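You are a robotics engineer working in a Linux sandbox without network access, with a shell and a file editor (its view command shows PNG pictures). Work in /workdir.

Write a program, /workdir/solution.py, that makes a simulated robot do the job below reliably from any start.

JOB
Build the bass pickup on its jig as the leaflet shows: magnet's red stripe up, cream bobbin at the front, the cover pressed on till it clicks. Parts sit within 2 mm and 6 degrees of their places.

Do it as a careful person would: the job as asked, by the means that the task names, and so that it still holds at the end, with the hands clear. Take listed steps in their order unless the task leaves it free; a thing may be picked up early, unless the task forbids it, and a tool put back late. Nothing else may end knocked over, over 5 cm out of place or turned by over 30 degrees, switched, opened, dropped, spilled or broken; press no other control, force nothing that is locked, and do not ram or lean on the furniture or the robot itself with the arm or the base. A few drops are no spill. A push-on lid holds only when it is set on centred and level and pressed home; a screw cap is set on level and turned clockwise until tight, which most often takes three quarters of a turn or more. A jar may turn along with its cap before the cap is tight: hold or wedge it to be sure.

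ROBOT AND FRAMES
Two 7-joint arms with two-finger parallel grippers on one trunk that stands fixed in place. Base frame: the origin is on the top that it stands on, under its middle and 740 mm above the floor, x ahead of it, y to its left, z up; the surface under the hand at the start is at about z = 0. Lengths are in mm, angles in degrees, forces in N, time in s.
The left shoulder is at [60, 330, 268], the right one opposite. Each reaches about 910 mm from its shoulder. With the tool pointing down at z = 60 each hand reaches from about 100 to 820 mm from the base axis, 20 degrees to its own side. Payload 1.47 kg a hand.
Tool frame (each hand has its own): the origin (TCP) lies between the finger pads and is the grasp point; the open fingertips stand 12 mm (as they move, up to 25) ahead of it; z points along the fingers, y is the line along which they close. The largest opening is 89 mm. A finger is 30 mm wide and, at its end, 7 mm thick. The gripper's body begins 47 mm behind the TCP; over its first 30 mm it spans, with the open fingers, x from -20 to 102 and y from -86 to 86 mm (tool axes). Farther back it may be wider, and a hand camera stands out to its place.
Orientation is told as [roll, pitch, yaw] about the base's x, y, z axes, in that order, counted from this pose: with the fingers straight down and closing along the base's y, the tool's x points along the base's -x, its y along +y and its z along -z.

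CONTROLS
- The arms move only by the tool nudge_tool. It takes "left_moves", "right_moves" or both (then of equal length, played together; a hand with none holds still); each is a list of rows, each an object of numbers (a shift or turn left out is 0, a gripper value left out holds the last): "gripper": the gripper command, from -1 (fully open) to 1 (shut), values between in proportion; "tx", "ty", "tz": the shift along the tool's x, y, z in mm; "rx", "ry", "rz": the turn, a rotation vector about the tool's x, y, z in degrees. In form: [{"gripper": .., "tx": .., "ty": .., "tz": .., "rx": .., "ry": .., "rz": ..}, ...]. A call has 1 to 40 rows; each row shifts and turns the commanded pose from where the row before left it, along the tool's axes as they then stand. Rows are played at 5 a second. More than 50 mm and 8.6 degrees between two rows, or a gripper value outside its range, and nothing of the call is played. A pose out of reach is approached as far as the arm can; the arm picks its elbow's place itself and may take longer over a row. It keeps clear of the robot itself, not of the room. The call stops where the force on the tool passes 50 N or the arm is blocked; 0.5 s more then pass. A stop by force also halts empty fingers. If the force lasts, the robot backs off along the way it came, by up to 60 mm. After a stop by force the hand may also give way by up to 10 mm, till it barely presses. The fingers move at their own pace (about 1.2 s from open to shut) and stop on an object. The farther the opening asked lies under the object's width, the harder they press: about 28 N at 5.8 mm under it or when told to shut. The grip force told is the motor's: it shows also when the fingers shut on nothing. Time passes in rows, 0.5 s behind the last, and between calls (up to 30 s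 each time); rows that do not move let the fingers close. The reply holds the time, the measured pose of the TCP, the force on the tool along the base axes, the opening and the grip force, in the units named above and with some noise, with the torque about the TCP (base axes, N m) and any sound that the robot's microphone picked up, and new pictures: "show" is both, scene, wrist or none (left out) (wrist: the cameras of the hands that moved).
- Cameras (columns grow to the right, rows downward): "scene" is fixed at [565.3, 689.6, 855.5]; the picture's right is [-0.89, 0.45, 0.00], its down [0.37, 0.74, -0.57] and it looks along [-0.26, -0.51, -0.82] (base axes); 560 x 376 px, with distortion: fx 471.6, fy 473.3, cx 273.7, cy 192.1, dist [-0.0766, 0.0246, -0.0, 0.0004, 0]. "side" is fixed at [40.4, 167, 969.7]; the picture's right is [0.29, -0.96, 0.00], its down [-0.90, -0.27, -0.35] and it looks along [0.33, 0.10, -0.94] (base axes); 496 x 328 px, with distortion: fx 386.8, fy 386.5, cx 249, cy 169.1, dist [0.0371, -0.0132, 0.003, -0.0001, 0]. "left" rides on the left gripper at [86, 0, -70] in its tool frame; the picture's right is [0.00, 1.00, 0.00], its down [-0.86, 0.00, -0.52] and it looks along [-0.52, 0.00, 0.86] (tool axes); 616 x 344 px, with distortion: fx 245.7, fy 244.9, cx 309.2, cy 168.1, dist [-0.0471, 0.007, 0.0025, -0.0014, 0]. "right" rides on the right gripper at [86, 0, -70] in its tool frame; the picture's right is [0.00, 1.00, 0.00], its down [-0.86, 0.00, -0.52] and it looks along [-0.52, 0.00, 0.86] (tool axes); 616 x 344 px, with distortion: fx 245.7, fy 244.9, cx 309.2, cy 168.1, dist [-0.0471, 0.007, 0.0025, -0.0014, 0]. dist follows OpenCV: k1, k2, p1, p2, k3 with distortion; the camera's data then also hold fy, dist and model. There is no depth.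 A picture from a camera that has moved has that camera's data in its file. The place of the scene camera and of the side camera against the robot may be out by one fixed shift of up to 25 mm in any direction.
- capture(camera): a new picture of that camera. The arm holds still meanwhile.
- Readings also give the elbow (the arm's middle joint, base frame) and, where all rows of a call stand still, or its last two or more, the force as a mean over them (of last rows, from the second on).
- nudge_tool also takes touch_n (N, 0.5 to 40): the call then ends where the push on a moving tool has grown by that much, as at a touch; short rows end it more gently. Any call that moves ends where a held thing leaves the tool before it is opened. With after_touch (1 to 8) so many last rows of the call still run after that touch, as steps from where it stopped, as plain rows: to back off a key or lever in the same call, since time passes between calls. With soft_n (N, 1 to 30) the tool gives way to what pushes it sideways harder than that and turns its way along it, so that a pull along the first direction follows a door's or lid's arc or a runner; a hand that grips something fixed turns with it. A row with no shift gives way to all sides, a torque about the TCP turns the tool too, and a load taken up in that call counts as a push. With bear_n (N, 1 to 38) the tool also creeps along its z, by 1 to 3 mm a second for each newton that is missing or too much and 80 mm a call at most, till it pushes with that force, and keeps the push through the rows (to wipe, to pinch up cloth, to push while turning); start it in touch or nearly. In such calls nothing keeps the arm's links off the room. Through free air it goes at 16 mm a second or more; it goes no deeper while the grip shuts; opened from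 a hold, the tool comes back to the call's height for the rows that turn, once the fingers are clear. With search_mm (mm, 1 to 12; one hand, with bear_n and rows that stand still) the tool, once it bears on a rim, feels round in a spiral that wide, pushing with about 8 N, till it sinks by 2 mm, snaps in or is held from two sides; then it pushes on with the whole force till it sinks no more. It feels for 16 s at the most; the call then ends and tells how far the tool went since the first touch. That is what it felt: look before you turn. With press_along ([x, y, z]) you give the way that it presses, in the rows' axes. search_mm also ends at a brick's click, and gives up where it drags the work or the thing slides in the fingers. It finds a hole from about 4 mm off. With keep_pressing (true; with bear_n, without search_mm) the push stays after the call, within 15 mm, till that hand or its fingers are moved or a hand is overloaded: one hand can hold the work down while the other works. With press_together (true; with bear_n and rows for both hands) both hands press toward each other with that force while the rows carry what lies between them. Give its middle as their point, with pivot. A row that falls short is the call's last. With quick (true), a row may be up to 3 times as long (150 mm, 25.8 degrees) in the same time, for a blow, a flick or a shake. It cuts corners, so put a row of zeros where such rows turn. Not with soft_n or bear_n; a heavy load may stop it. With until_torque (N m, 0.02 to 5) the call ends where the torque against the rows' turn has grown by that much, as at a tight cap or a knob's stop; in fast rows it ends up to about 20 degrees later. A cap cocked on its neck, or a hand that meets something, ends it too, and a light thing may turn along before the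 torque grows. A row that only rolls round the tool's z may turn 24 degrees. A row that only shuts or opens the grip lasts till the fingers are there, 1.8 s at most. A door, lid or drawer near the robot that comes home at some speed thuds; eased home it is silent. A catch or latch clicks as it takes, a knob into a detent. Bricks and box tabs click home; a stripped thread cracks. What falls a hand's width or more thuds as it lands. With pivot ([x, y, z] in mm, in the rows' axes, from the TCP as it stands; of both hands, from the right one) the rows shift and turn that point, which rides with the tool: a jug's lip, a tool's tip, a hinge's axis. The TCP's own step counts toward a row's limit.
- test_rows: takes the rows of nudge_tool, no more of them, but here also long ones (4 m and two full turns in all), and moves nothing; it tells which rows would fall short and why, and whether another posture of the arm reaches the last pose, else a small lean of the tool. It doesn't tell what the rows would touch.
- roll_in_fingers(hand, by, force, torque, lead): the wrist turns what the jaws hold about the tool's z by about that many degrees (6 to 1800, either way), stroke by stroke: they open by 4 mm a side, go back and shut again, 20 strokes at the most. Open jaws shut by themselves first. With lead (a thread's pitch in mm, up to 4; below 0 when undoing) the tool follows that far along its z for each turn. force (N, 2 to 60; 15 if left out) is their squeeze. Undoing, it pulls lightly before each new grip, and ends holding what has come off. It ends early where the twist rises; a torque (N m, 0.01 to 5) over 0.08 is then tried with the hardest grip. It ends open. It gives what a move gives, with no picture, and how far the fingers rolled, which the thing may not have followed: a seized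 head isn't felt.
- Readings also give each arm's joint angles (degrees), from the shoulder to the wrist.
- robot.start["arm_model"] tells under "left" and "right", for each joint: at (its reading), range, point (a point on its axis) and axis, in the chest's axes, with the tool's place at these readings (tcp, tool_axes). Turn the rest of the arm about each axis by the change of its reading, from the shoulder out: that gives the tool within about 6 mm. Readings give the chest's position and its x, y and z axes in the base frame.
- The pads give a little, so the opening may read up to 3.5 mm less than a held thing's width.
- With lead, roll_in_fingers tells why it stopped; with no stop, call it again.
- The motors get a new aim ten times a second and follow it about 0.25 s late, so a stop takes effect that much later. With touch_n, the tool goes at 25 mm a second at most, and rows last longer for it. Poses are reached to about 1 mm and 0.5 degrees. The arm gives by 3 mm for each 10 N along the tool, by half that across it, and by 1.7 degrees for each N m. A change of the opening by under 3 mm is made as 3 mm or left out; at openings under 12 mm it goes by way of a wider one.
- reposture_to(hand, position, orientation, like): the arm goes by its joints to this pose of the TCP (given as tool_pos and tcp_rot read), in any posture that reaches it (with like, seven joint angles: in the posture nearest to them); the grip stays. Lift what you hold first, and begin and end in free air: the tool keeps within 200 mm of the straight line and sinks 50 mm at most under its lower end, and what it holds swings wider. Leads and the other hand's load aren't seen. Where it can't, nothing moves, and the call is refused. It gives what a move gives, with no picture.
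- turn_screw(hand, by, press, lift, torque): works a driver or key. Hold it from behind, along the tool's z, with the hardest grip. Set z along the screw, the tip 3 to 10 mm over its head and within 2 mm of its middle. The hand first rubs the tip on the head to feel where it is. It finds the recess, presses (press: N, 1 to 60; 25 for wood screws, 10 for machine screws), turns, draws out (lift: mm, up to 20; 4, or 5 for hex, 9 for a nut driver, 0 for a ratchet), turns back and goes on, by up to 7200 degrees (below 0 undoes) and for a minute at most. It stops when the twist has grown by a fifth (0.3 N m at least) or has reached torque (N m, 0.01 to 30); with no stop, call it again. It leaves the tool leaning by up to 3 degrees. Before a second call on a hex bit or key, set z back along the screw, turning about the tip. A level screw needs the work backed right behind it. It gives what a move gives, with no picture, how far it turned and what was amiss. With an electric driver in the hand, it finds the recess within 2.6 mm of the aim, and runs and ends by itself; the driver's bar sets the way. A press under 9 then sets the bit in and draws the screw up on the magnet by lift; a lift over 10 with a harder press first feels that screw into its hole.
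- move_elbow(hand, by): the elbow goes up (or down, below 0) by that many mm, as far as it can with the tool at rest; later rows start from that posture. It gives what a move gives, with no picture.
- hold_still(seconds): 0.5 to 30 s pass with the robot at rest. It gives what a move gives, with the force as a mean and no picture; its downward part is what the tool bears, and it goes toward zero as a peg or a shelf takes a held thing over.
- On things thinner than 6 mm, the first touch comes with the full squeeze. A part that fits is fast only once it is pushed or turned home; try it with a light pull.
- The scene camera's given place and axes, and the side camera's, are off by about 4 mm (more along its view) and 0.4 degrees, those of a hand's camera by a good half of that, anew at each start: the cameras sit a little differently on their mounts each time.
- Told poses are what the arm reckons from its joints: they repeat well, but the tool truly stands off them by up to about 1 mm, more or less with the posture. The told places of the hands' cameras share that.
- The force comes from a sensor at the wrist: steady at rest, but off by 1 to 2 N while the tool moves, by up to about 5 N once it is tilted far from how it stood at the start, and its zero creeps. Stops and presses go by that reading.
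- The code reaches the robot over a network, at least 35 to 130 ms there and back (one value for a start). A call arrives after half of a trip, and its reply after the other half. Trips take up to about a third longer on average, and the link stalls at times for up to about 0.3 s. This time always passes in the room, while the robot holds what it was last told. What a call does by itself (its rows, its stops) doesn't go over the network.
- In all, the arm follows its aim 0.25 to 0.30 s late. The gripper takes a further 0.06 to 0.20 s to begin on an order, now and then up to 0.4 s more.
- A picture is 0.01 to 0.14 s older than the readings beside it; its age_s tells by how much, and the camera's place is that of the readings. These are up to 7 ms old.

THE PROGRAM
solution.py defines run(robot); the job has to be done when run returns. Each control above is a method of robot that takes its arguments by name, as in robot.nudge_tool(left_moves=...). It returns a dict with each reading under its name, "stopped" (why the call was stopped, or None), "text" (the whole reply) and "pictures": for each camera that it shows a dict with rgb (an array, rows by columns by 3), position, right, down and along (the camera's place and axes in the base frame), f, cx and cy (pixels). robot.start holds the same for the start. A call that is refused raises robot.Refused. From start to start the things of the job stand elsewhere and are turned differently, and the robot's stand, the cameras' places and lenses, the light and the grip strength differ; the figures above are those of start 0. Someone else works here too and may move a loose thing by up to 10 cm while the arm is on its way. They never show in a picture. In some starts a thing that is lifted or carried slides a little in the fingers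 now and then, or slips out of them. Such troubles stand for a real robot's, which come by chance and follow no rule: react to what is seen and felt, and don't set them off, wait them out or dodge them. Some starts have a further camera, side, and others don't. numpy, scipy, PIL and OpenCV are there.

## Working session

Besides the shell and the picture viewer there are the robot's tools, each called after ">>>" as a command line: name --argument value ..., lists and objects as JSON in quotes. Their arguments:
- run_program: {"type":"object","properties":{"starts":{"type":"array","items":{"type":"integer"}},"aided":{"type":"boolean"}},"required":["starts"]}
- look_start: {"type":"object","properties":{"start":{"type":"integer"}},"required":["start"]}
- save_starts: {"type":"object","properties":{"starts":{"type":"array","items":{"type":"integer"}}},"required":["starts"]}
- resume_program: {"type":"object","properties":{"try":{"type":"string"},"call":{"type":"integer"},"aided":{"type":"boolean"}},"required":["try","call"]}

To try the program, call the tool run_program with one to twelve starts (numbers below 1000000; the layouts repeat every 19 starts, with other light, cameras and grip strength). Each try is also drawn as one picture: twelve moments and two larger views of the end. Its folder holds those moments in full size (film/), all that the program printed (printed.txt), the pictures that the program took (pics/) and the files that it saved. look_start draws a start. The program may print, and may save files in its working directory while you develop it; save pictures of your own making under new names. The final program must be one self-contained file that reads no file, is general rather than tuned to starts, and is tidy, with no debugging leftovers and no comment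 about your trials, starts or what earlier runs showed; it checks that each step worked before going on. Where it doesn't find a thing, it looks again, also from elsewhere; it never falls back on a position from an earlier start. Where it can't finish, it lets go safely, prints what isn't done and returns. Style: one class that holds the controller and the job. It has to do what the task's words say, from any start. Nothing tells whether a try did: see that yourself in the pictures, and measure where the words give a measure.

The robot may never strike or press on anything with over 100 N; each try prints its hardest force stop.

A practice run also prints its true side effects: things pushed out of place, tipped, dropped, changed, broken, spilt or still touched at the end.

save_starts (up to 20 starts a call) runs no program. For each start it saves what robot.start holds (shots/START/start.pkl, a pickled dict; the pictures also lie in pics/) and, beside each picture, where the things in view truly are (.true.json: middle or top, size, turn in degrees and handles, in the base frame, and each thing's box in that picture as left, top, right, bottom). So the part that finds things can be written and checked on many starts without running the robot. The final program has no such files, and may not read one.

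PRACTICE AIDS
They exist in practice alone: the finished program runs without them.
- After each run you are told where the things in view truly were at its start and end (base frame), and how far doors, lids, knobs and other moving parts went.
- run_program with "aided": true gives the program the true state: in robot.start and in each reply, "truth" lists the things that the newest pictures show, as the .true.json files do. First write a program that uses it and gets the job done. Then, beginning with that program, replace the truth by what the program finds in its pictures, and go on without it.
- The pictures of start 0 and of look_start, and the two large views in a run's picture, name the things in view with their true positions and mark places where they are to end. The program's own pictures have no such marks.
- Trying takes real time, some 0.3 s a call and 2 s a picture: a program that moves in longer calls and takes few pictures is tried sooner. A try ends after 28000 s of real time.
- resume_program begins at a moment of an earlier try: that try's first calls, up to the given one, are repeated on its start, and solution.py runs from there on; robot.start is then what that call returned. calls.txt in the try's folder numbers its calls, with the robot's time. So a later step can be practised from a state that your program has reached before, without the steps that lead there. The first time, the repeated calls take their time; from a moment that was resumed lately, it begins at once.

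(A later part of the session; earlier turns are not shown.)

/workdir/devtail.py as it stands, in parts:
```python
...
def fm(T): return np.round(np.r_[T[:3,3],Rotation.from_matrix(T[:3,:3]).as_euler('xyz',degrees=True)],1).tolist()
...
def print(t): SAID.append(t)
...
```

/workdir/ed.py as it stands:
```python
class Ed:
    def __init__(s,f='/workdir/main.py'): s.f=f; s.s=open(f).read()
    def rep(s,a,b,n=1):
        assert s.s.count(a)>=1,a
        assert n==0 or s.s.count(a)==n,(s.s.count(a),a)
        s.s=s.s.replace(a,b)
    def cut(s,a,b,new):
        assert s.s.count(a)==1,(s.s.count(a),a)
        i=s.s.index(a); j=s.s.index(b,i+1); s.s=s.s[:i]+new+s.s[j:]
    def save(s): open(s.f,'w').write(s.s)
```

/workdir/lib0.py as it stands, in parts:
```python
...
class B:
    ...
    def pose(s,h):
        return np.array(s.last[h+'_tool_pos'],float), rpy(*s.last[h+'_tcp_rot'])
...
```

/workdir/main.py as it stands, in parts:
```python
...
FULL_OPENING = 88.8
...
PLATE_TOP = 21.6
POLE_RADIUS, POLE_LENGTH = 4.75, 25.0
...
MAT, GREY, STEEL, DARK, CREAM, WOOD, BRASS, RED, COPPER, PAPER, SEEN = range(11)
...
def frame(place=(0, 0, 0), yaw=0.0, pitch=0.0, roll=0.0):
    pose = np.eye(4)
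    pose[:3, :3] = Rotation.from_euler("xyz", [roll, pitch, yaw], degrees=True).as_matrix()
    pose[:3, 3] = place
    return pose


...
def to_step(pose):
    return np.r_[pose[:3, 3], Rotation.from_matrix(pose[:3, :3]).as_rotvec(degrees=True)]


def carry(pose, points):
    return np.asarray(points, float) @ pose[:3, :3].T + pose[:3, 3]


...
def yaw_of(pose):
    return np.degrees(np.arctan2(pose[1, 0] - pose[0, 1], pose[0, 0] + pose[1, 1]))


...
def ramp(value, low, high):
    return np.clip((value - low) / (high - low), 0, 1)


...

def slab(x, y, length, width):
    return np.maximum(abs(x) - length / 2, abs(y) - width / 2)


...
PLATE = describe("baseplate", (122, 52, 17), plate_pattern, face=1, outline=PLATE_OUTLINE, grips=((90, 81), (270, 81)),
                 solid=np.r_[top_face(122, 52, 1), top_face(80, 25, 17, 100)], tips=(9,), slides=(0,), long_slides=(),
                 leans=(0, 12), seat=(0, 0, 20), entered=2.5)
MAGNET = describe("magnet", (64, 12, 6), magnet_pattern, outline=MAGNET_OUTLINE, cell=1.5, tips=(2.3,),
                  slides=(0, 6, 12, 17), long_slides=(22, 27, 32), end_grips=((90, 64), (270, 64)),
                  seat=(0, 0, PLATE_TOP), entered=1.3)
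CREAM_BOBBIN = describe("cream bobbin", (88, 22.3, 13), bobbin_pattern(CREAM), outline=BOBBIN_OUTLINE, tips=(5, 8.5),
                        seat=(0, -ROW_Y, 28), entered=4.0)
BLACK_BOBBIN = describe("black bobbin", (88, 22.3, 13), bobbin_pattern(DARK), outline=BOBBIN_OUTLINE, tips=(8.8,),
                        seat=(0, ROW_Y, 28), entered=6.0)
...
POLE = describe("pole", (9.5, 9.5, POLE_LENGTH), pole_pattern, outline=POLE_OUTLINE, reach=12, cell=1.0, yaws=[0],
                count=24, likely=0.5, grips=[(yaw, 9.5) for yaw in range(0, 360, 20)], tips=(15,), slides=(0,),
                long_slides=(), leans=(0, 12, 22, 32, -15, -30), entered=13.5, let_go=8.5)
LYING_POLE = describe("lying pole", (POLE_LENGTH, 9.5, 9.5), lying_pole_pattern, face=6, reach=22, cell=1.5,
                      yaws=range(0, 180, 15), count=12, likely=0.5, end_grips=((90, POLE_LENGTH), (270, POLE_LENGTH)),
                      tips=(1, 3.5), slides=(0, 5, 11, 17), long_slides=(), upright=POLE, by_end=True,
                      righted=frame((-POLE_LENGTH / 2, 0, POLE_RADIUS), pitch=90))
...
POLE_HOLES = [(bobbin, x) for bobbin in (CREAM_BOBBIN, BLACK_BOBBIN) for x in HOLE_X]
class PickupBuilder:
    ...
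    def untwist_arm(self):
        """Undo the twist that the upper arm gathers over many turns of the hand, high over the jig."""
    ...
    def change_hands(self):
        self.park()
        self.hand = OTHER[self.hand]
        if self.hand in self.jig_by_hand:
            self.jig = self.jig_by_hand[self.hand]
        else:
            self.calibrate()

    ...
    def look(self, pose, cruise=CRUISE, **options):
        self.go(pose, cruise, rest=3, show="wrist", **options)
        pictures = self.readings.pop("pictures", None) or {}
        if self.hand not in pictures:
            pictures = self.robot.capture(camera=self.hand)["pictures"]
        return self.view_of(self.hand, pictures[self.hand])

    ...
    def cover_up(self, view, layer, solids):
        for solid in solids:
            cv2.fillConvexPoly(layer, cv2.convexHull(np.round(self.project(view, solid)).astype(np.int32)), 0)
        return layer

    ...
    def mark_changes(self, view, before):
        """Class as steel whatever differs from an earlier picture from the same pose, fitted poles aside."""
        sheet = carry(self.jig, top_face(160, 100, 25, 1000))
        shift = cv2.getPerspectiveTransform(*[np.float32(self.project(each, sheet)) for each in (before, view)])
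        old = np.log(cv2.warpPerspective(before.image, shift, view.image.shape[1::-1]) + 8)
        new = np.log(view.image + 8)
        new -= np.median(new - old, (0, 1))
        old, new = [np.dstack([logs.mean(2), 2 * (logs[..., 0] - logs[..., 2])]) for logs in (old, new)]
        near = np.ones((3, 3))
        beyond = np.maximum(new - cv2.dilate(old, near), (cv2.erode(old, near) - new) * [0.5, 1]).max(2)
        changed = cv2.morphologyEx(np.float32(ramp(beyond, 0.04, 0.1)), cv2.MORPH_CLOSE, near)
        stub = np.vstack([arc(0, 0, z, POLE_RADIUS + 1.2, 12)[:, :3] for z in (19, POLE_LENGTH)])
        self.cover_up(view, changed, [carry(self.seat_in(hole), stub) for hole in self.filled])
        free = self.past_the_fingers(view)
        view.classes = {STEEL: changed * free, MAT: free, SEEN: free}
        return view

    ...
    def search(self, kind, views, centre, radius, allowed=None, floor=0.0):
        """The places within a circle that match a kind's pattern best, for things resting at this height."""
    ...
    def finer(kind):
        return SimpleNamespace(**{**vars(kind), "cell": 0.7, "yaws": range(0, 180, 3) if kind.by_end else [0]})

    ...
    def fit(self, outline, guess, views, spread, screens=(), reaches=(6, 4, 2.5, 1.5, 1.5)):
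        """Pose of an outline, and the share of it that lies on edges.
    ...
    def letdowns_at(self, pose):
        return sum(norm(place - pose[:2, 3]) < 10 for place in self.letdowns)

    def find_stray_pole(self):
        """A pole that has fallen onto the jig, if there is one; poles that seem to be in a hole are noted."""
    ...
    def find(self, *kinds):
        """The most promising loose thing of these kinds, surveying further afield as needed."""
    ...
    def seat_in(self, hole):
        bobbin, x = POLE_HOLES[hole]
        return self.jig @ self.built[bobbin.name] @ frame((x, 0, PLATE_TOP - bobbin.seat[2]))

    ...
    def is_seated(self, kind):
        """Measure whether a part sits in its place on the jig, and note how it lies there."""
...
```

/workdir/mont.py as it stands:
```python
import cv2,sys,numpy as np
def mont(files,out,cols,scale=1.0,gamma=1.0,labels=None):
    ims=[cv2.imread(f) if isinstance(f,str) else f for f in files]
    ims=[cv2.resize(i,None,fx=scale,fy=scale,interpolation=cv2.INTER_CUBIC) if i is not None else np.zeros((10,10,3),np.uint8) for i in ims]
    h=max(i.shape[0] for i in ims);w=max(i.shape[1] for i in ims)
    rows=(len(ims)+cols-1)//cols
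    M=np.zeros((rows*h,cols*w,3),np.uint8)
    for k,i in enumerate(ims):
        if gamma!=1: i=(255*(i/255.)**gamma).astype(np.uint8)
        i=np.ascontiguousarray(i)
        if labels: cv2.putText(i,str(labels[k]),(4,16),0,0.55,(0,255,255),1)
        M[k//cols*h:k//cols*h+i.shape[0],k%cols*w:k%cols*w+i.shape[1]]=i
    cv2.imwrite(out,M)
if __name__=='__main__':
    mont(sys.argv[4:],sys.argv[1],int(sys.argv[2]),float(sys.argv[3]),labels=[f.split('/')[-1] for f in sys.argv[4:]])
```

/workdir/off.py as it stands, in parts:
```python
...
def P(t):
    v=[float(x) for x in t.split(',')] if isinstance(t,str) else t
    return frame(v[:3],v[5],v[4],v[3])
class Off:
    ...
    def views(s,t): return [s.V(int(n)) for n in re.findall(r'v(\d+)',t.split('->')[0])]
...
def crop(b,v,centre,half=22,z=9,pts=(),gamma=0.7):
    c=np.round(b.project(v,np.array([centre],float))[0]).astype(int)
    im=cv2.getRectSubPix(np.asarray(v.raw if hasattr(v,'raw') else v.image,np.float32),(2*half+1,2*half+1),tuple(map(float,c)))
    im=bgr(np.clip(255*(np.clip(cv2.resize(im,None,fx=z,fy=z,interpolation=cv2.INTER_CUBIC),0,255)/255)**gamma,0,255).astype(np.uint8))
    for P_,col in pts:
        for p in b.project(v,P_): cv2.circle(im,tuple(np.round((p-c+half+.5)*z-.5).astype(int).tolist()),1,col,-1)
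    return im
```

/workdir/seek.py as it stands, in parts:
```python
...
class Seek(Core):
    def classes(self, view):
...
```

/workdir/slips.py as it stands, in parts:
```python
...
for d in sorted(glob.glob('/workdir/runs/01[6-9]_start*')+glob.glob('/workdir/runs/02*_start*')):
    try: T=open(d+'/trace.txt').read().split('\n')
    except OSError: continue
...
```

```bash
cd /workdir && cat > stray.py <<'E'
from off import *
import ast
def cases(run):
    o=Off(run); b=o.b; T=o.T
    for k in (PLATE,MAGNET,CREAM_BOBBIN,BLACK_BOBBIN):
        i=[i for i,l in enumerate(T) if 'is_seated(%s)'%k.name in l][-1]
        l=next(l for l in T[i:] if 'fit([' in l); p=inv(b.jig)@P(re.search(r'\[\[(.*?)\]',l).group(1))
        b.built[k.name]=frame((*p[:2,3],k.seat[2]),yaw_of(p)); ref=o.views(l)
    out=[]
    for i,l in enumerate(T):
        if 'find_stray_pole()' in l:
            n=int(re.search(r'#(\d+)',l).group(1)); vs=[]
            while len(vs)<len(ref) and n+1<len(o.L):
                n+=1
                if o.L[n][0]=='nudge_tool' and o.L[n][1].get('show')=='wrist': vs.append(n)
            s=next((x for x in T[i:] if 'STRAY' in x),None)
            if s is None: continue
            filled=set(ast.literal_eval(re.search(r'filled (\[.*?\])',s).group(1)))
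            tr=[(ast.literal_eval(a),int(t)) for a,t in re.findall(r'(\[[-\d.,]+\]) tilt (\d+)',s.split('truth:')[1])]
            out.append((vs,filled,tr))
    return o,ref,out
if __name__=='__main__':
    ims=[];lab=[]
    for run,k in (('021_start38',0),('021_start38',8),('021_start45',0)):
        o,ref,C=cases(run); b=o.b; vs,b.filled,tr=C[k]; print(run,vs,b.filled,tr)
        V=[b.mark_changes(o.V(n),r) for n,r in zip(vs,ref)]
        c=carry(b.jig,(0,0,25))
        for v,r in list(zip(V,ref))[:2]:
            print(np.round(to_step(inv(r.tool)@v.tool),1))
            ims.append(crop(b,r,c,half=110,z=1.1)); ims.append(crop(b,v,c,half=110,z=1.1))
            v.raw=np.dstack([v.classes[STEEL]*255]*3); ims.append(crop(b,v,c,half=110,z=1.1))
    mont(ims,'view/a.png',6)
E
python stray.py
```

```text
021_start38 [135, 136, 137, 138] {0} [([35.0, -77.0, 5.0], 90), ([-89.0, 27.0, 5.0], 90)]
[-0.2 -0.2  0.5 -0.3  0.2  0.2]
[-0.1  0.1  0.4  0.1  0.3  0.3]
021_start38 [263, 264, 265, 266] {0, 1} [([35.0, -77.0, 5.0], 90), ([11.0, 3.0, 46.0], 90), ([-89.0, 27.0, 5.0], 90)]
[ 0.3 -0.4 -0.5 -0.3  0.1 -0. ]
[-0.2 -0.1  0.2  0.   0.4 -0.1]
021_start45 [133, 134, 135, 136] {0} [([62.0, -62.0, 5.0], 90)]
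[ 0.5 -0.7 -0.7 -0.1 -0.2  0. ]
[-0.4 -0.1 -0.5  0.1  0.1 -0.2]
```

View /workdir/view/a.png

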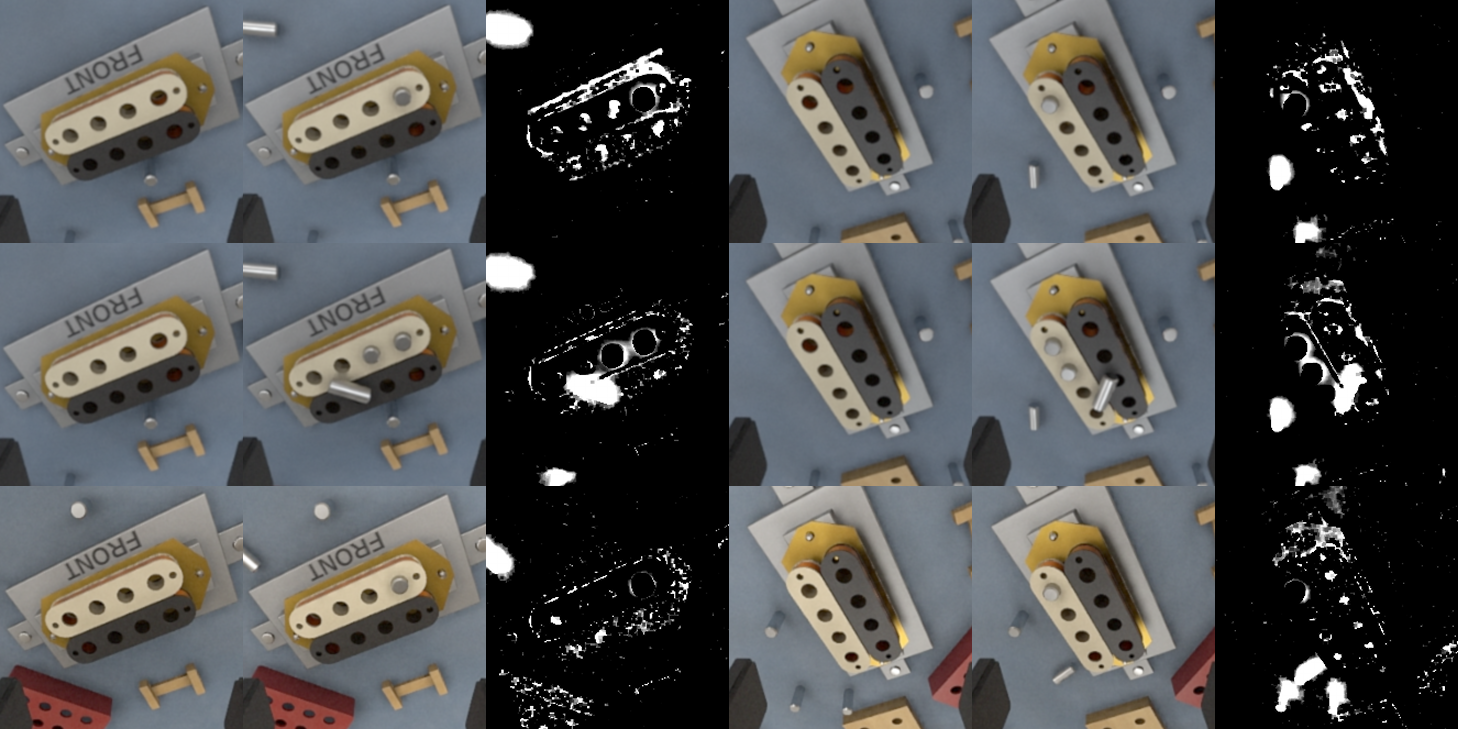

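```bash
cd /workdir && cat > e2.py <<'E'
from ed import Ed
e=Ed()
e.cut('        old = np.log(cv2.warpPerspective','        stub = np.vstack','''        old, new = traits(cv2.warpPerspective(before.image, shift, view.image.shape[1::-1])), traits(view.image)
        new -= np.median(new - old, (0, 1))
        near = np.ones((3, 3))
        rise, fall = new - cv2.dilate(old, near), cv2.erode(old, near) - new
        beyond = np.maximum(rise * [1, 1, 1.2], fall * [0.25, 1, 0]).max(2)
        changed = cv2.morphologyEx(np.float32(ramp(beyond, 0.05, 0.11)), cv2.MORPH_CLOSE, near)
''')
e.rep('''def slab(x, y''','''def traits(image):
    """Level, warmth and edge strength of each pixel, damped in the dark, where noise is strong."""
    logs = np.log(image + 45)
    level = logs.mean(2)
    edges = np.hypot(*[cv2.Sobel(level, -1, *order, scale=0.25) for order in ((1, 0), (0, 1))])
    return np.dstack([level, logs[..., 0] - logs[..., 2], edges])


def slab(x, y''')
e.save()
E
python e2.py; sed -i "s/(('021_start38',0),('021_start38',8),('021_start45',0))/(('021_start38',0),('021_start38',8),('021_start45',0),('021_start56',0),('021_start39',-1))/" stray.py; python stray.py >/dev/null;  grep -E "DROP|STRAY" runs/021_start{39,47}/trace.txt | sed 's#runs/021_start##; s#/trace.txt##' | cut -c1-210 | awk '!s[substr($0,1,28)]++'
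```

```text
39:  DROP pole at [-15.0,-31.9,98.5]: [-150.0,-33.0,5.0] tilt 90 z[-2.0, 12.0]; [20.0,-149.0,5.0] tilt 90 z[-2.0, 11.0]; [20.0,-154.0,5.0] tilt 90 z[0.0, 10.0]
39:  STRAY None filled [] seem [] truth: [-150.0,-33.0,5.0] tilt 90 z[-2.0, 12.0]; [21.0,-160.0,5.0] tilt 90 z[-1.0, 11.0]
39:  DROP pole at [9.1,-7.2,97.3]: [-150.0,-33.0,5.0] tilt 90 z[-2.0, 12.0]; [21.0,-160.0,5.0] tilt 90 z[-1.0, 11.0]; [61.0,-115.0,5.0] tilt 90 z[-1.0, 11.0]; [63.0,-120.0,5.0] tilt 90 z[-1.0, 11.0]
39:  STRAY None filled [0] seem [4] truth: [-150.0,-33.0,5.0] tilt 90 z[-2.0, 12.0]; [21.0,-160.0,5.0] tilt 90 z[-1.0, 11.0]; [66.0,-124.0,5.0] tilt 90 z[-2.0, 12.0]
39:  DROP pole at [7.8,-23.3,96.6]: [-150.0,-33.0,5.0] tilt 90 z[-2.0, 12.0]; [21.0,-160.0,5.0] tilt 90 z[-1.0, 11.0]; [66.0,-124.0,5.0] tilt 90 z[-2.0, 12.0]; [9.0,-51.0,9.0] tilt 112 z[-1.0, 19.0]
39:  STRAY ('lying pole', '[-33.7,-45.9,1.5,0.0,0.0,176.7]', 0.65) filled [0, 1, 2] seem [4] truth: [-150.0,-33.0,5.0] tilt 90 z[-2.0, 12.0]; [21.0,-160.0,5.0] tilt 90 z[-1.0, 11.0]; [66.0,-124.0,5.0] tilt 90 z
47:  DROP pole at [-28.2,-10.7,97.0]: [-65.0,-60.0,5.0] tilt 90 z[-2.0, 11.0]
47:  STRAY ('pole', '[-56.5,27.0,46.5,0.0,0.0,134.9]', 0.4) filled [] seem [5, 7] truth: [-65.0,-60.0,5.0] tilt 90 z[-2.0, 11.0]
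47:  STRAY None filled [] seem [4, 5, 6, 7] truth: [-65.0,-60.0,5.0] tilt 90 z[-2.0, 11.0]
47:  DROP pole at [-10.6,-10.2,97.4]: [-65.0,-60.0,5.0] tilt 90 z[-2.0, 11.0]
47:  STRAY ('lying pole', '[-104.3,-4.5,46.5,0.0,0.0,-141.1]', 0.49) filled [0] seem [1, 4, 5, 6, 7] truth: [-65.0,-60.0,5.0] tilt 90 z[-2.0, 11.0]
47:  STRAY ('pole', '[-22.1,0.5,46.5,0.0,0.0,134.9]', 0.46) filled [0] seem [1, 4, 5, 6, 7] truth: [-65.0,-60.0,5.0] tilt 90 z[-2.0, 11.0]
47:  STRAY ('pole', '[-99.0,7.3,46.5,0.0,0.0,134.9]', 0.5) filled [0] seem [1, 4, 5, 6, 7] truth: [-65.0,-60.0,5.0] tilt 90 z[-2.0, 11.0]
47:  STRAY ('pole', '[-99.7,7.0,46.5,0.0,0.0,134.9]', 0.48) filled [0] seem [1, 4, 5, 6, 7] truth: [-65.0,-60.0,5.0] tilt 90 z[-2.0, 11.0]
```

View /workdir/view/a.png

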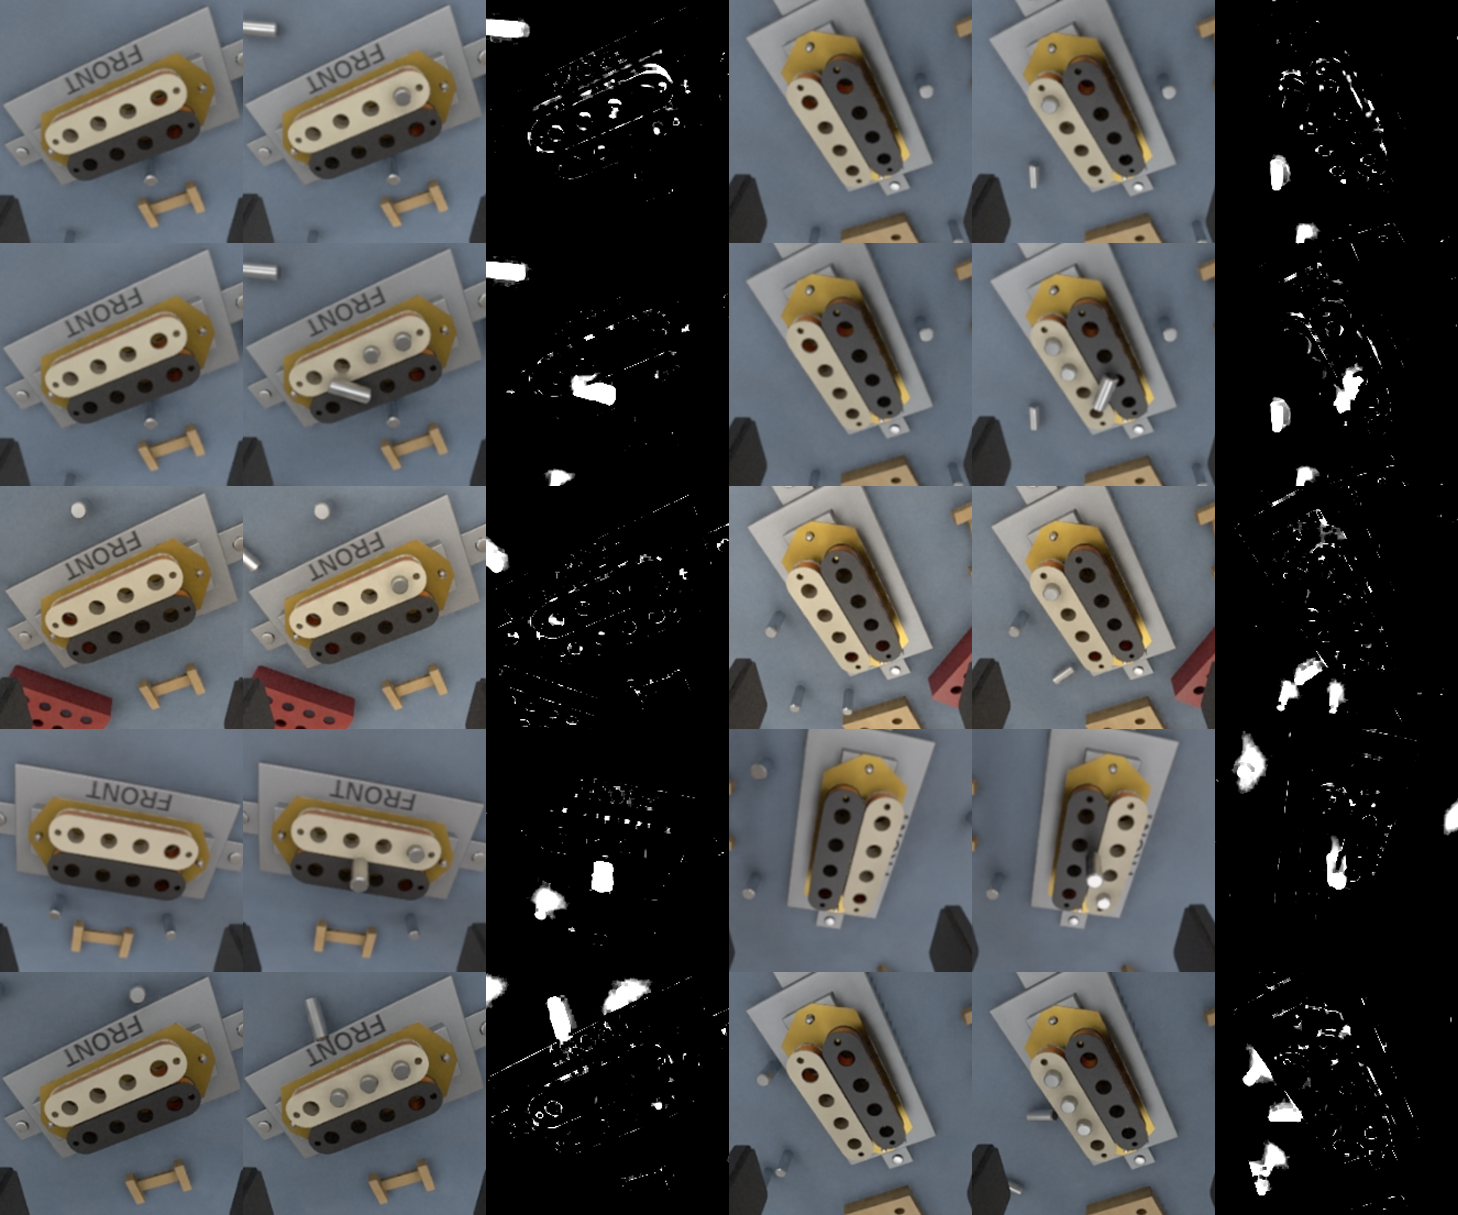

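```bash
cd /workdir && cat > e2.py <<'E'
from ed import Ed
e=Ed()
e.rep('''        self.cover_up(view, changed, [carry(self.seat_in(hole), stub) for hole in self.filled])
''','''        self.cover_up(view, changed, [carry(self.seat_in(hole), stub) for hole in self.filled])
        changed = cv2.morphologyEx(changed, cv2.MORPH_OPEN, np.ones((5, 5)))
''')
e.save()
E
python e2.py; cat > t1.py <<'E'
from stray import *
FL=((6.4,160,90),(21.6,126,56),(31,70,36),(41,92,50),(46.6,70,36))
for run in ('021_start38','021_start39','021_start45','021_start47','021_start56'):
    o,ref,C=cases(run); b=o.b; last=None; cnt=0
    for vs,b.filled,tr in C:
        key=(len(b.filled),len(tr)); cnt=cnt+1 if key==last else 0; last=key
        if cnt>1: continue
        V=[b.mark_changes(o.V(n),r) for n,r in zip(vs,ref)]
        found=[p for k in (POLE,LYING_POLE) for fl,l,w in FL for p in b.search(k,V,b.jig[:2,3],100,lambda pl:slab(*carry(inv(b.jig),pl).T[:2],l,w)<0,fl)]
        found.sort(key=lambda p:-p.score)
        print(run[-2:],sorted(b.filled),[t for t in tr if abs(t[0][0])<90 and abs(t[0][1])<55],' | '.join('%s %s %.2f'%(p.kind.name[0],np.round(fm(inv(b.jig)@p.pose))[[0,1,2,5]].astype(int).tolist(),p.score) for p in found[:4]))
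E
python t1.py
```

```text
38 [0] [([-89.0, 27.0, 5.0], 90)] p [-41, -18, 6, 135] 0.18 | p [35, -8, 47, 135] 0.18 | p [-40, -23, 22, 135] 0.17 | p [35, -13, 41, 135] 0.17
38 [0] [([-89.0, 27.0, 5.0], 90)] p [32, -11, 47, 135] 0.18 | p [31, -16, 41, 135] 0.17 | p [40, -20, 41, 135] 0.16 | p [-40, -19, 6, 135] 0.14
38 [0, 1] [([11.0, 3.0, 46.0], 90), ([-89.0, 27.0, 5.0], 90)] l [11, 4, 41, 135] 0.72 | p [17, -3, 22, 135] 0.58 | p [4, 10, 22, 135] 0.55 | l [8, 4, 47, 135] 0.52
38 [0, 1] [([11.0, 3.0, 46.0], 90), ([-89.0, 27.0, 5.0], 90)] l [11, 4, 41, 135] 0.86 | p [4, 11, 22, 135] 0.68 | p [18, -4, 22, 135] 0.67 | l [11, 4, 47, 135] 0.62
39 [] [] 
39 [0] [] p [42, -22, 41, 135] 0.15 | p [-22, 29, 6, 135] 0.11 | p [-31, 2, 41, 135] 0.07 | p [-29, 19, 6, 135] 0.06
39 [0, 1, 2] [([9.0, -51.0, 9.0], 112)] l [10, -45, 6, -105] 0.58 | l [-32, -44, 6, 180] 0.55 | p [-7, -42, 6, 135] 0.35 | p [-26, -44, 6, 135] 0.34
39 [0, 1, 2] [([9.0, -51.0, 9.0], 112)] l [10, -45, 6, -105] 0.56 | l [-32, -44, 6, 180] 0.54 | p [-7, -42, 6, 135] 0.34 | p [-28, -44, 6, 135] 0.34
45 [0] [] l [59, -45, 6, -90] 0.27 | p [57, -26, 22, 135] 0.24 | p [62, -45, 6, 135] 0.22 | p [59, -33, 6, 135] 0.21
45 [0] [] l [59, -45, 6, -90] 0.28 | p [62, -45, 6, 135] 0.26 | p [57, -28, 22, 135] 0.24 | p [59, -33, 6, 135] 0.20
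47 [] [] l [-57, -44, 6, -90] 0.28 | p [-60, -40, 6, 135] 0.26 | p [-63, -27, 22, 135] 0.25 | p [-70, -44, 6, 135] 0.24
47 [] [] l [-57, -44, 6, -90] 0.29 | p [-63, -27, 22, 135] 0.26 | p [-60, -39, 6, 135] 0.26 | p [-70, -44, 6, 135] 0.24
47 [0] [] p [-9, -11, 22, 135] 0.94 | p [-23, 1, 47, 135] 0.43 | p [-14, -19, 41, 135] 0.40 | l [-6, -8, 41, -135] 0.38
47 [0] [] p [-9, -11, 22, 135] 0.93 | p [-22, 1, 47, 135] 0.43 | p [-14, -19, 41, 135] 0.40 | l [-6, -8, 41, -135] 0.37
56 [0] [([3.0, 3.0, 54.0], 0)] p [3, 2, 41, 0] 0.76 | p [2, 4, 22, 0] 0.57 | p [1, 4, 31, 0] 0.53 | l [3, 3, 47, 0] 0.51
56 [0] [] p [30, 9, 47, 0] 0.24 | p [31, 13, 41, 0] 0.22 | p [34, 26, 22, 0] 0.19 | p [32, 22, 41, 0] 0.18
56 [0, 1] [([3.0, -2.0, 54.0], 0)] p [2, -2, 41, 0] 0.62 | p [4, -2, 31, 0] 0.56 | p [1, -2, 22, 0] 0.56 | l [3, -2, 47, 0] 0.56
56 [0, 1] [] p [30, 9, 47, 0] 0.23 | p [31, 12, 41, 0] 0.22 | p [-26, 13, 47, 0] 0.20 | p [34, 26, 22, 0] 0.18
56 [0, 1] [] p [-52, -4, 22, 0] 0.30 | p [-48, -5, 6, 0] 0.28 | p [30, 9, 47, 0] 0.23 | p [31, 13, 41, 0] 0.22
```

```bash
cd /workdir && cat > e2.py <<'E'
from ed import Ed
e=Ed()
e.rep("for hole in self.filled])\n        changed","for hole in self.filled | self.seem_filled])\n        changed")
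e.cut('    def find_stray_pole','    def find(self','''    def poles_on_jig(self, views):
        """Matches for poles on each level of the jig, and for poles that are in or over a hole."""
        def on_level(outer, inner):
            def allowed(places):
                x, y, _ = carry(inv(self.jig), places).T
                return (slab(x, y, *outer) < 0) & (slab(x, y, *inner) > 0)
            return allowed

        def at_holes(places):
            return cKDTree(self.hole_places()).query(places[:, :2])[0] < 2.5

        searches = [(kind, on_level(*bounds), floor) for floor, *bounds in JIG_LEVELS for kind in (POLE, LYING_POLE)]
        searches += [(POLE, at_holes, PLATE_TOP + height) for height in (0, 9, POLE_LENGTH)]
        return [pole for kind, allowed, floor in searches
                for pole in self.search(kind, views, self.jig[:2, 3], 85, allowed, floor)]

    def find_stray_pole(self):
        """A pole that has fallen onto the jig, if there is one; those that seem to be in a hole are noted."""
        if self.before_poles[0].camera != self.hand:
            self.change_hands()
        self.untwist_arm()
        views = [self.look(before.tool, opening=FULL_OPENING) for before in self.before_poles]
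        self.seem_filled = set()
        for _ in POLE_HOLES:
            found = self.poles_on_jig(list(map(self.mark_changes, views, self.before_poles)))
            pole = max((pole for pole in found if self.letdowns_at(pole.pose) < 3), key=lambda pole: pole.score, default=None)
            if pole is None or pole.score < 0.45:
                break
            distances = norm(self.hole_places() - pole.pose[:2, 3], axis=1)
            if distances.min() > 2.5 or pole.pose[2, 3] > PLATE_TOP + 1:
                pole.pose = self.search(self.finer(pole.kind), views, pole.pose[:2, 3], 3, floor=pole.pose[2, 3])[0].pose
                return pole
            self.seem_filled.add(int(distances.argmin()))
        return None

''')
e.rep('''    def check_hold(self''','''    def hole_places(self):
        return np.array([self.seat_in(hole)[:2, 3] for hole in range(len(POLE_HOLES))])

    def check_hold(self''')
e.rep('''POLE_RADIUS, POLE_LENGTH''','''JIG_LEVELS = ((6.4, (150, 80), (110, 44)), (PLATE_TOP, (126, 56), (84, 42)), (41.0, (92, 50), (0, 0)))
POLE_RADIUS, POLE_LENGTH''')
e.save()
E
python e2.py; cat > t1.py <<'E'
from stray import *
for run in ('021_start38','021_start39','021_start45','021_start47','021_start56'):
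    o,ref,C=cases(run); b=o.b; last=None; b.before_poles=ref; b.untwist_arm=lambda:0
    for vs,b.filled,tr in C:
        key=(len(b.filled),len(tr)); cnt=cnt+1 if key==last else 0; last=key
        if cnt>1: continue
        it=iter(vs); b.look=lambda *a,**k:o.V(next(it))
        p=b.find_stray_pole()
        print(run[-2:],sorted(b.filled),b.seem_filled,[t for t in tr if abs(t[0][0])<90 and abs(t[0][1])<55],p and '%s %s %.2f'%(p.kind.name[0],np.round(fm(inv(b.jig)@p.pose))[[0,1,2,5]].astype(int).tolist(),p.score))
E
python t1.py; grep -n -B7 "did not get where" runs/021_start38/trace.txt | cut -c1-200 | head -12; python rr.py 021_start38 257 258
```

```text
38 [0] set() [([-89.0, 27.0, 5.0], 90)] None
38 [0] set() [([-89.0, 27.0, 5.0], 90)] None
38 [0, 1] set() [([11.0, 3.0, 46.0], 90), ([-89.0, 27.0, 5.0], 90)] l [10, 4, 41, 135] 0.72
38 [0, 1] set() [([11.0, 3.0, 46.0], 90), ([-89.0, 27.0, 5.0], 90)] l [11, 4, 41, 135] 0.86
39 [] set() [] None
39 [0] set() [] None
39 [0, 1, 2] set() [([9.0, -51.0, 9.0], 112)] None
39 [0, 1, 2] set() [([9.0, -51.0, 9.0], 112)] None
45 [0] set() [] None
45 [0] set() [] None
47 [] set() [] None
47 [] set() [] None
47 [0] {1} [] None
47 [0] {1} [] None
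56 [0] set() [([3.0, 3.0, 54.0], 0)] p [3, 2, 41, 0] 0.76
56 [0] set() [] None
56 [0, 1] set() [([3.0, -2.0, 54.0], 0)] p [2, -2, 41, 0] 0.62
56 [0, 1] set() [] None
56 [0, 1] set() [] None
303-  !! the part slipped out of the fingers (made to) #252 t589 r1685
304-recover() #252 t589 r1685
305- play#253 [] [337.9,198.5,97.8,-0.2,0.3,-134.7] F[0.1,0.5,-0.3] op24.0 gf0  
306-fit_pole(2 True) #253 t590 r1687
307- clear_jig() #253 t590 r1687
308-  find_stray_pole() #253 t590 r1687
309-   elbow#257 left [265.9, 432.9, 457.0] -> [246.0, 413.9, 485.0] J[-39, 42, 86, 128, 131, -60, -174] None
310:   !! the left hand did not get where it was sent #258 t602 r1716
--
388-Setback: the pole is not between the fingers
389-Setback: the pole is not between the fingers
390-Setback: the pole is not between the fingers
#257 move_elbow left 0 rows {} {'hand': 'left', 'by': 200}
     [361.8, 188.9, 112.5] [0.2, -0.2, 110.3] F [0.1, -0.1, 0.1] op 88.8 t 600.8 None
#258 nudge_tool left 15 rows {'tx': 0.8, 'ty': -0.1, 'tz': 0.2, 'rx': -0.1, 'ry': -0.1, 'rz': 90.1} {'show': 'wrist'}
     [360.9, 188.1, 112.5] [0.0, 0.0, 86.5] F [-0.1, -0.1, 0.2] op 88.8 t 602.1 None
```

```bash
cd /workdir && grep -nE "DROP|TURNED|!!|locate|50 N|passed|measure\(|take\(" runs/021_start41/trace.txt | cut -c1-200 | tail -48
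```

```text
125:  locate(upturned magnet) -> <upturned magnet [263.6,-27.2,-1.2,1.6,0.6,30.1] s=0.84 q=0.89>
134:  locate(magnet on its side) -> <magnet on its side [263.7,-27.2,-0.1,-0.0,-0.0,-149.7] s=0.42 q=0.29>
138:  take(<upturned magnet [263.6,-27.2,-1.2,1.6,0.6,30.1] s=1.00> <[237.3,-43.3,25.6,-2.6,52.4,-151.9] c=0.38>) #107 t247 r683
147: TURNED upturned magnet: [258.0,87.0,3.0] tilt 0 z[0.0, 6.0]
155: measure(<magnet [233.5,-46.5,0.0,0.0,0.0,30.0] s=0.69> <[233.5,-46.5,26.9,0.0,0.0,30.0] c=0.28>) #132 t299 r833
164:  locate(magnet) -> <magnet [233.4,-46.0,-0.6,-0.0,0.0,31.7] s=0.76 q=0.93>
173:  locate(upturned magnet) -> <upturned magnet [201.6,-35.7,-0.1,-0.0,-0.0,111.7] s=0.11 q=0.19>
182:  locate(magnet on its side) -> <magnet on its side [229.5,-44.9,-0.1,0.0,-0.0,-142.4] s=0.24 q=0.29>
184: take(<magnet [233.4,-46.0,-0.6,-0.0,0.0,31.7] s=0.69> <[233.4,-46.0,26.3,-0.0,0.0,31.7] c=0.26>) #142 t322 r893
204: measure(<cream bobbin [521.5,256.0,0.0,0.0,0.0,50.0] s=0.35> <[521.5,256.0,29.7,0.0,0.0,-130.0] c=0.09>) #158 t365 r1007
210:  locate(cream bobbin) -> <cream bobbin [498.0,227.5,-0.6,3.9,-0.1,51.8] s=0.74 q=0.85>
212: take(<cream bobbin [498.0,227.5,-0.6,3.9,-0.1,51.8] s=0.35> <[499.6,226.2,29.0,-3.9,0.1,-128.2] c=0.13>) #160 t373 r1028
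216: DROP cream bobbin: [-227.0,131.0,11.0] tilt 90 z[0.0, 23.0]
217: !! the part slipped out of the fingers (made to) #173 t395 r1108
236: measure(<bobbin on its side [606.5,265.0,0.0,0.0,0.0,168.0] s=0.78> <[606.5,265.0,39.6,0.0,0.0,168.0] c=0.00>) #188 t427 r1191
249:  locate(cream bobbin) -> <cream bobbin [606.4,265.6,0.1,-0.0,-0.0,170.2] s=0.14 q=0.44>
254:  locate(bobbin on its side) -> <bobbin on its side [608.5,265.3,-0.3,-0.0,0.0,170.1] s=0.80 q=0.80>
257:  take(<bobbin on its side [608.5,265.3,-0.3,-0.0,0.0,170.1] s=0.78> <[608.5,265.3,39.3,-0.0,0.0,170.1] c=0.00>) #198 t447 r1240
264: TURNED bobbin on its side: [-323.0,36.0,7.0] tilt 0 z[0.0, 13.0]
272: measure(<cream bobbin [606.5,401.0,0.0,0.0,0.0,0.0] s=0.80> <[606.5,401.0,29.7,0.0,0.0,180.0] c=0.00>) #216 t484 r1349
281:  locate(cream bobbin) -> <cream bobbin [607.2,400.5,-0.3,0.0,0.0,0.1] s=0.82 q=0.84>
283:  locate(bobbin on its side) -> <s=0.00 q=0.00>
285: take(<cream bobbin [607.2,400.5,-0.3,0.0,0.0,0.1] s=0.80> <[607.2,400.5,29.4,-0.0,-0.0,-179.9] c=0.00>) #221 t502 r1389
305: measure(<black bobbin [492.5,295.0,0.0,0.0,0.0,50.0] s=0.76> <[492.5,295.0,33.5,0.0,0.0,-130.0] c=0.07>) #237 t537 r1501
311:  locate(black bobbin) -> <black bobbin [491.6,293.8,-0.2,0.0,-0.0,50.1] s=0.86 q=0.87>
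313: take(<black bobbin [491.6,293.8,-0.2,0.0,-0.0,50.1] s=0.76> <[491.6,293.8,33.3,-0.0,0.0,-129.9] c=0.08>) #239 t545 r1520
317: DROP black bobbin: [-188.0,89.0,11.0] tilt 90 z[0.0, 23.0]
318: !! the part slipped out of the fingers (made to) #252 t566 r1599
337: measure(<bobbin on its side [550.5,267.0,0.0,0.0,0.0,162.0] s=0.93> <[550.5,267.0,39.6,0.0,0.0,162.0] c=0.00>) #262 t598 r1678
351:  locate(black bobbin) -> <black bobbin [547.3,268.5,-0.3,-0.0,0.0,161.5] s=0.18 q=0.32>
360:  locate(bobbin on its side) -> <bobbin on its side [552.5,266.9,-0.2,0.0,0.0,162.1] s=0.90 q=0.48>
361:  !! the black bobbin could not be measured #268 t618 r1726
379: measure(<bobbin on its side [550.5,267.0,0.0,0.0,0.0,162.0] s=0.92> <[550.5,267.0,39.6,0.0,0.0,162.0] c=0.71>) #278 t653 r1800
392:  locate(black bobbin) -> <black bobbin [547.5,268.8,-0.3,-0.0,0.0,161.3] s=0.18 q=0.31>
401:  locate(bobbin on its side) -> <bobbin on its side [552.4,267.0,-0.3,-0.0,-0.0,162.3] s=0.90 q=0.49>
402:  !! the black bobbin could not be measured #283 t672 r1840
421: measure(<bobbin on its side [550.5,267.0,0.0,0.0,0.0,162.0] s=0.92> <[550.5,267.0,39.6,0.0,0.0,162.0] c=0.53>) #293 t707 r1900
434:  locate(black bobbin) -> <black bobbin [548.9,263.9,6.2,14.7,-0.7,161.8] s=0.18 q=0.36>
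443:  locate(bobbin on its side) -> <bobbin on its side [552.5,267.0,-0.2,0.0,-0.0,162.2] s=0.90 q=0.49>
444:  !! the black bobbin could not be measured #298 t726 r1938
488: !! neither hand reaches the black bobbin #346 t830 r2196
551: !! neither hand reaches the black bobbin #468 t997 r2642
570: measure(<black bobbin [2.0,-57.2,0.0,0.0,0.0,70.0] s=0.27> <[-9.0,-87.2,33.5,0.0,0.0,70.0] c=41.26>) #483 t1031 r2739
584:  locate(black bobbin) -> <black bobbin [28.5,-29.7,0.0,-0.0,-0.0,62.5] s=0.37 q=0.20>
586:  locate(bobbin on its side) -> <s=0.00 q=0.00>
587:  !! the black bobbin could not be measured #485 t1041 r2759
611: !! neither hand reaches the black bobbin #505 t1085 r2881
614:play#507 [] [287.6,-325.2,382.7,0.2,-0.1,-179.3] F[-0.6,-0.2,1.0] op88.7 gf0 the force on the tool passed its limit at 50 
```

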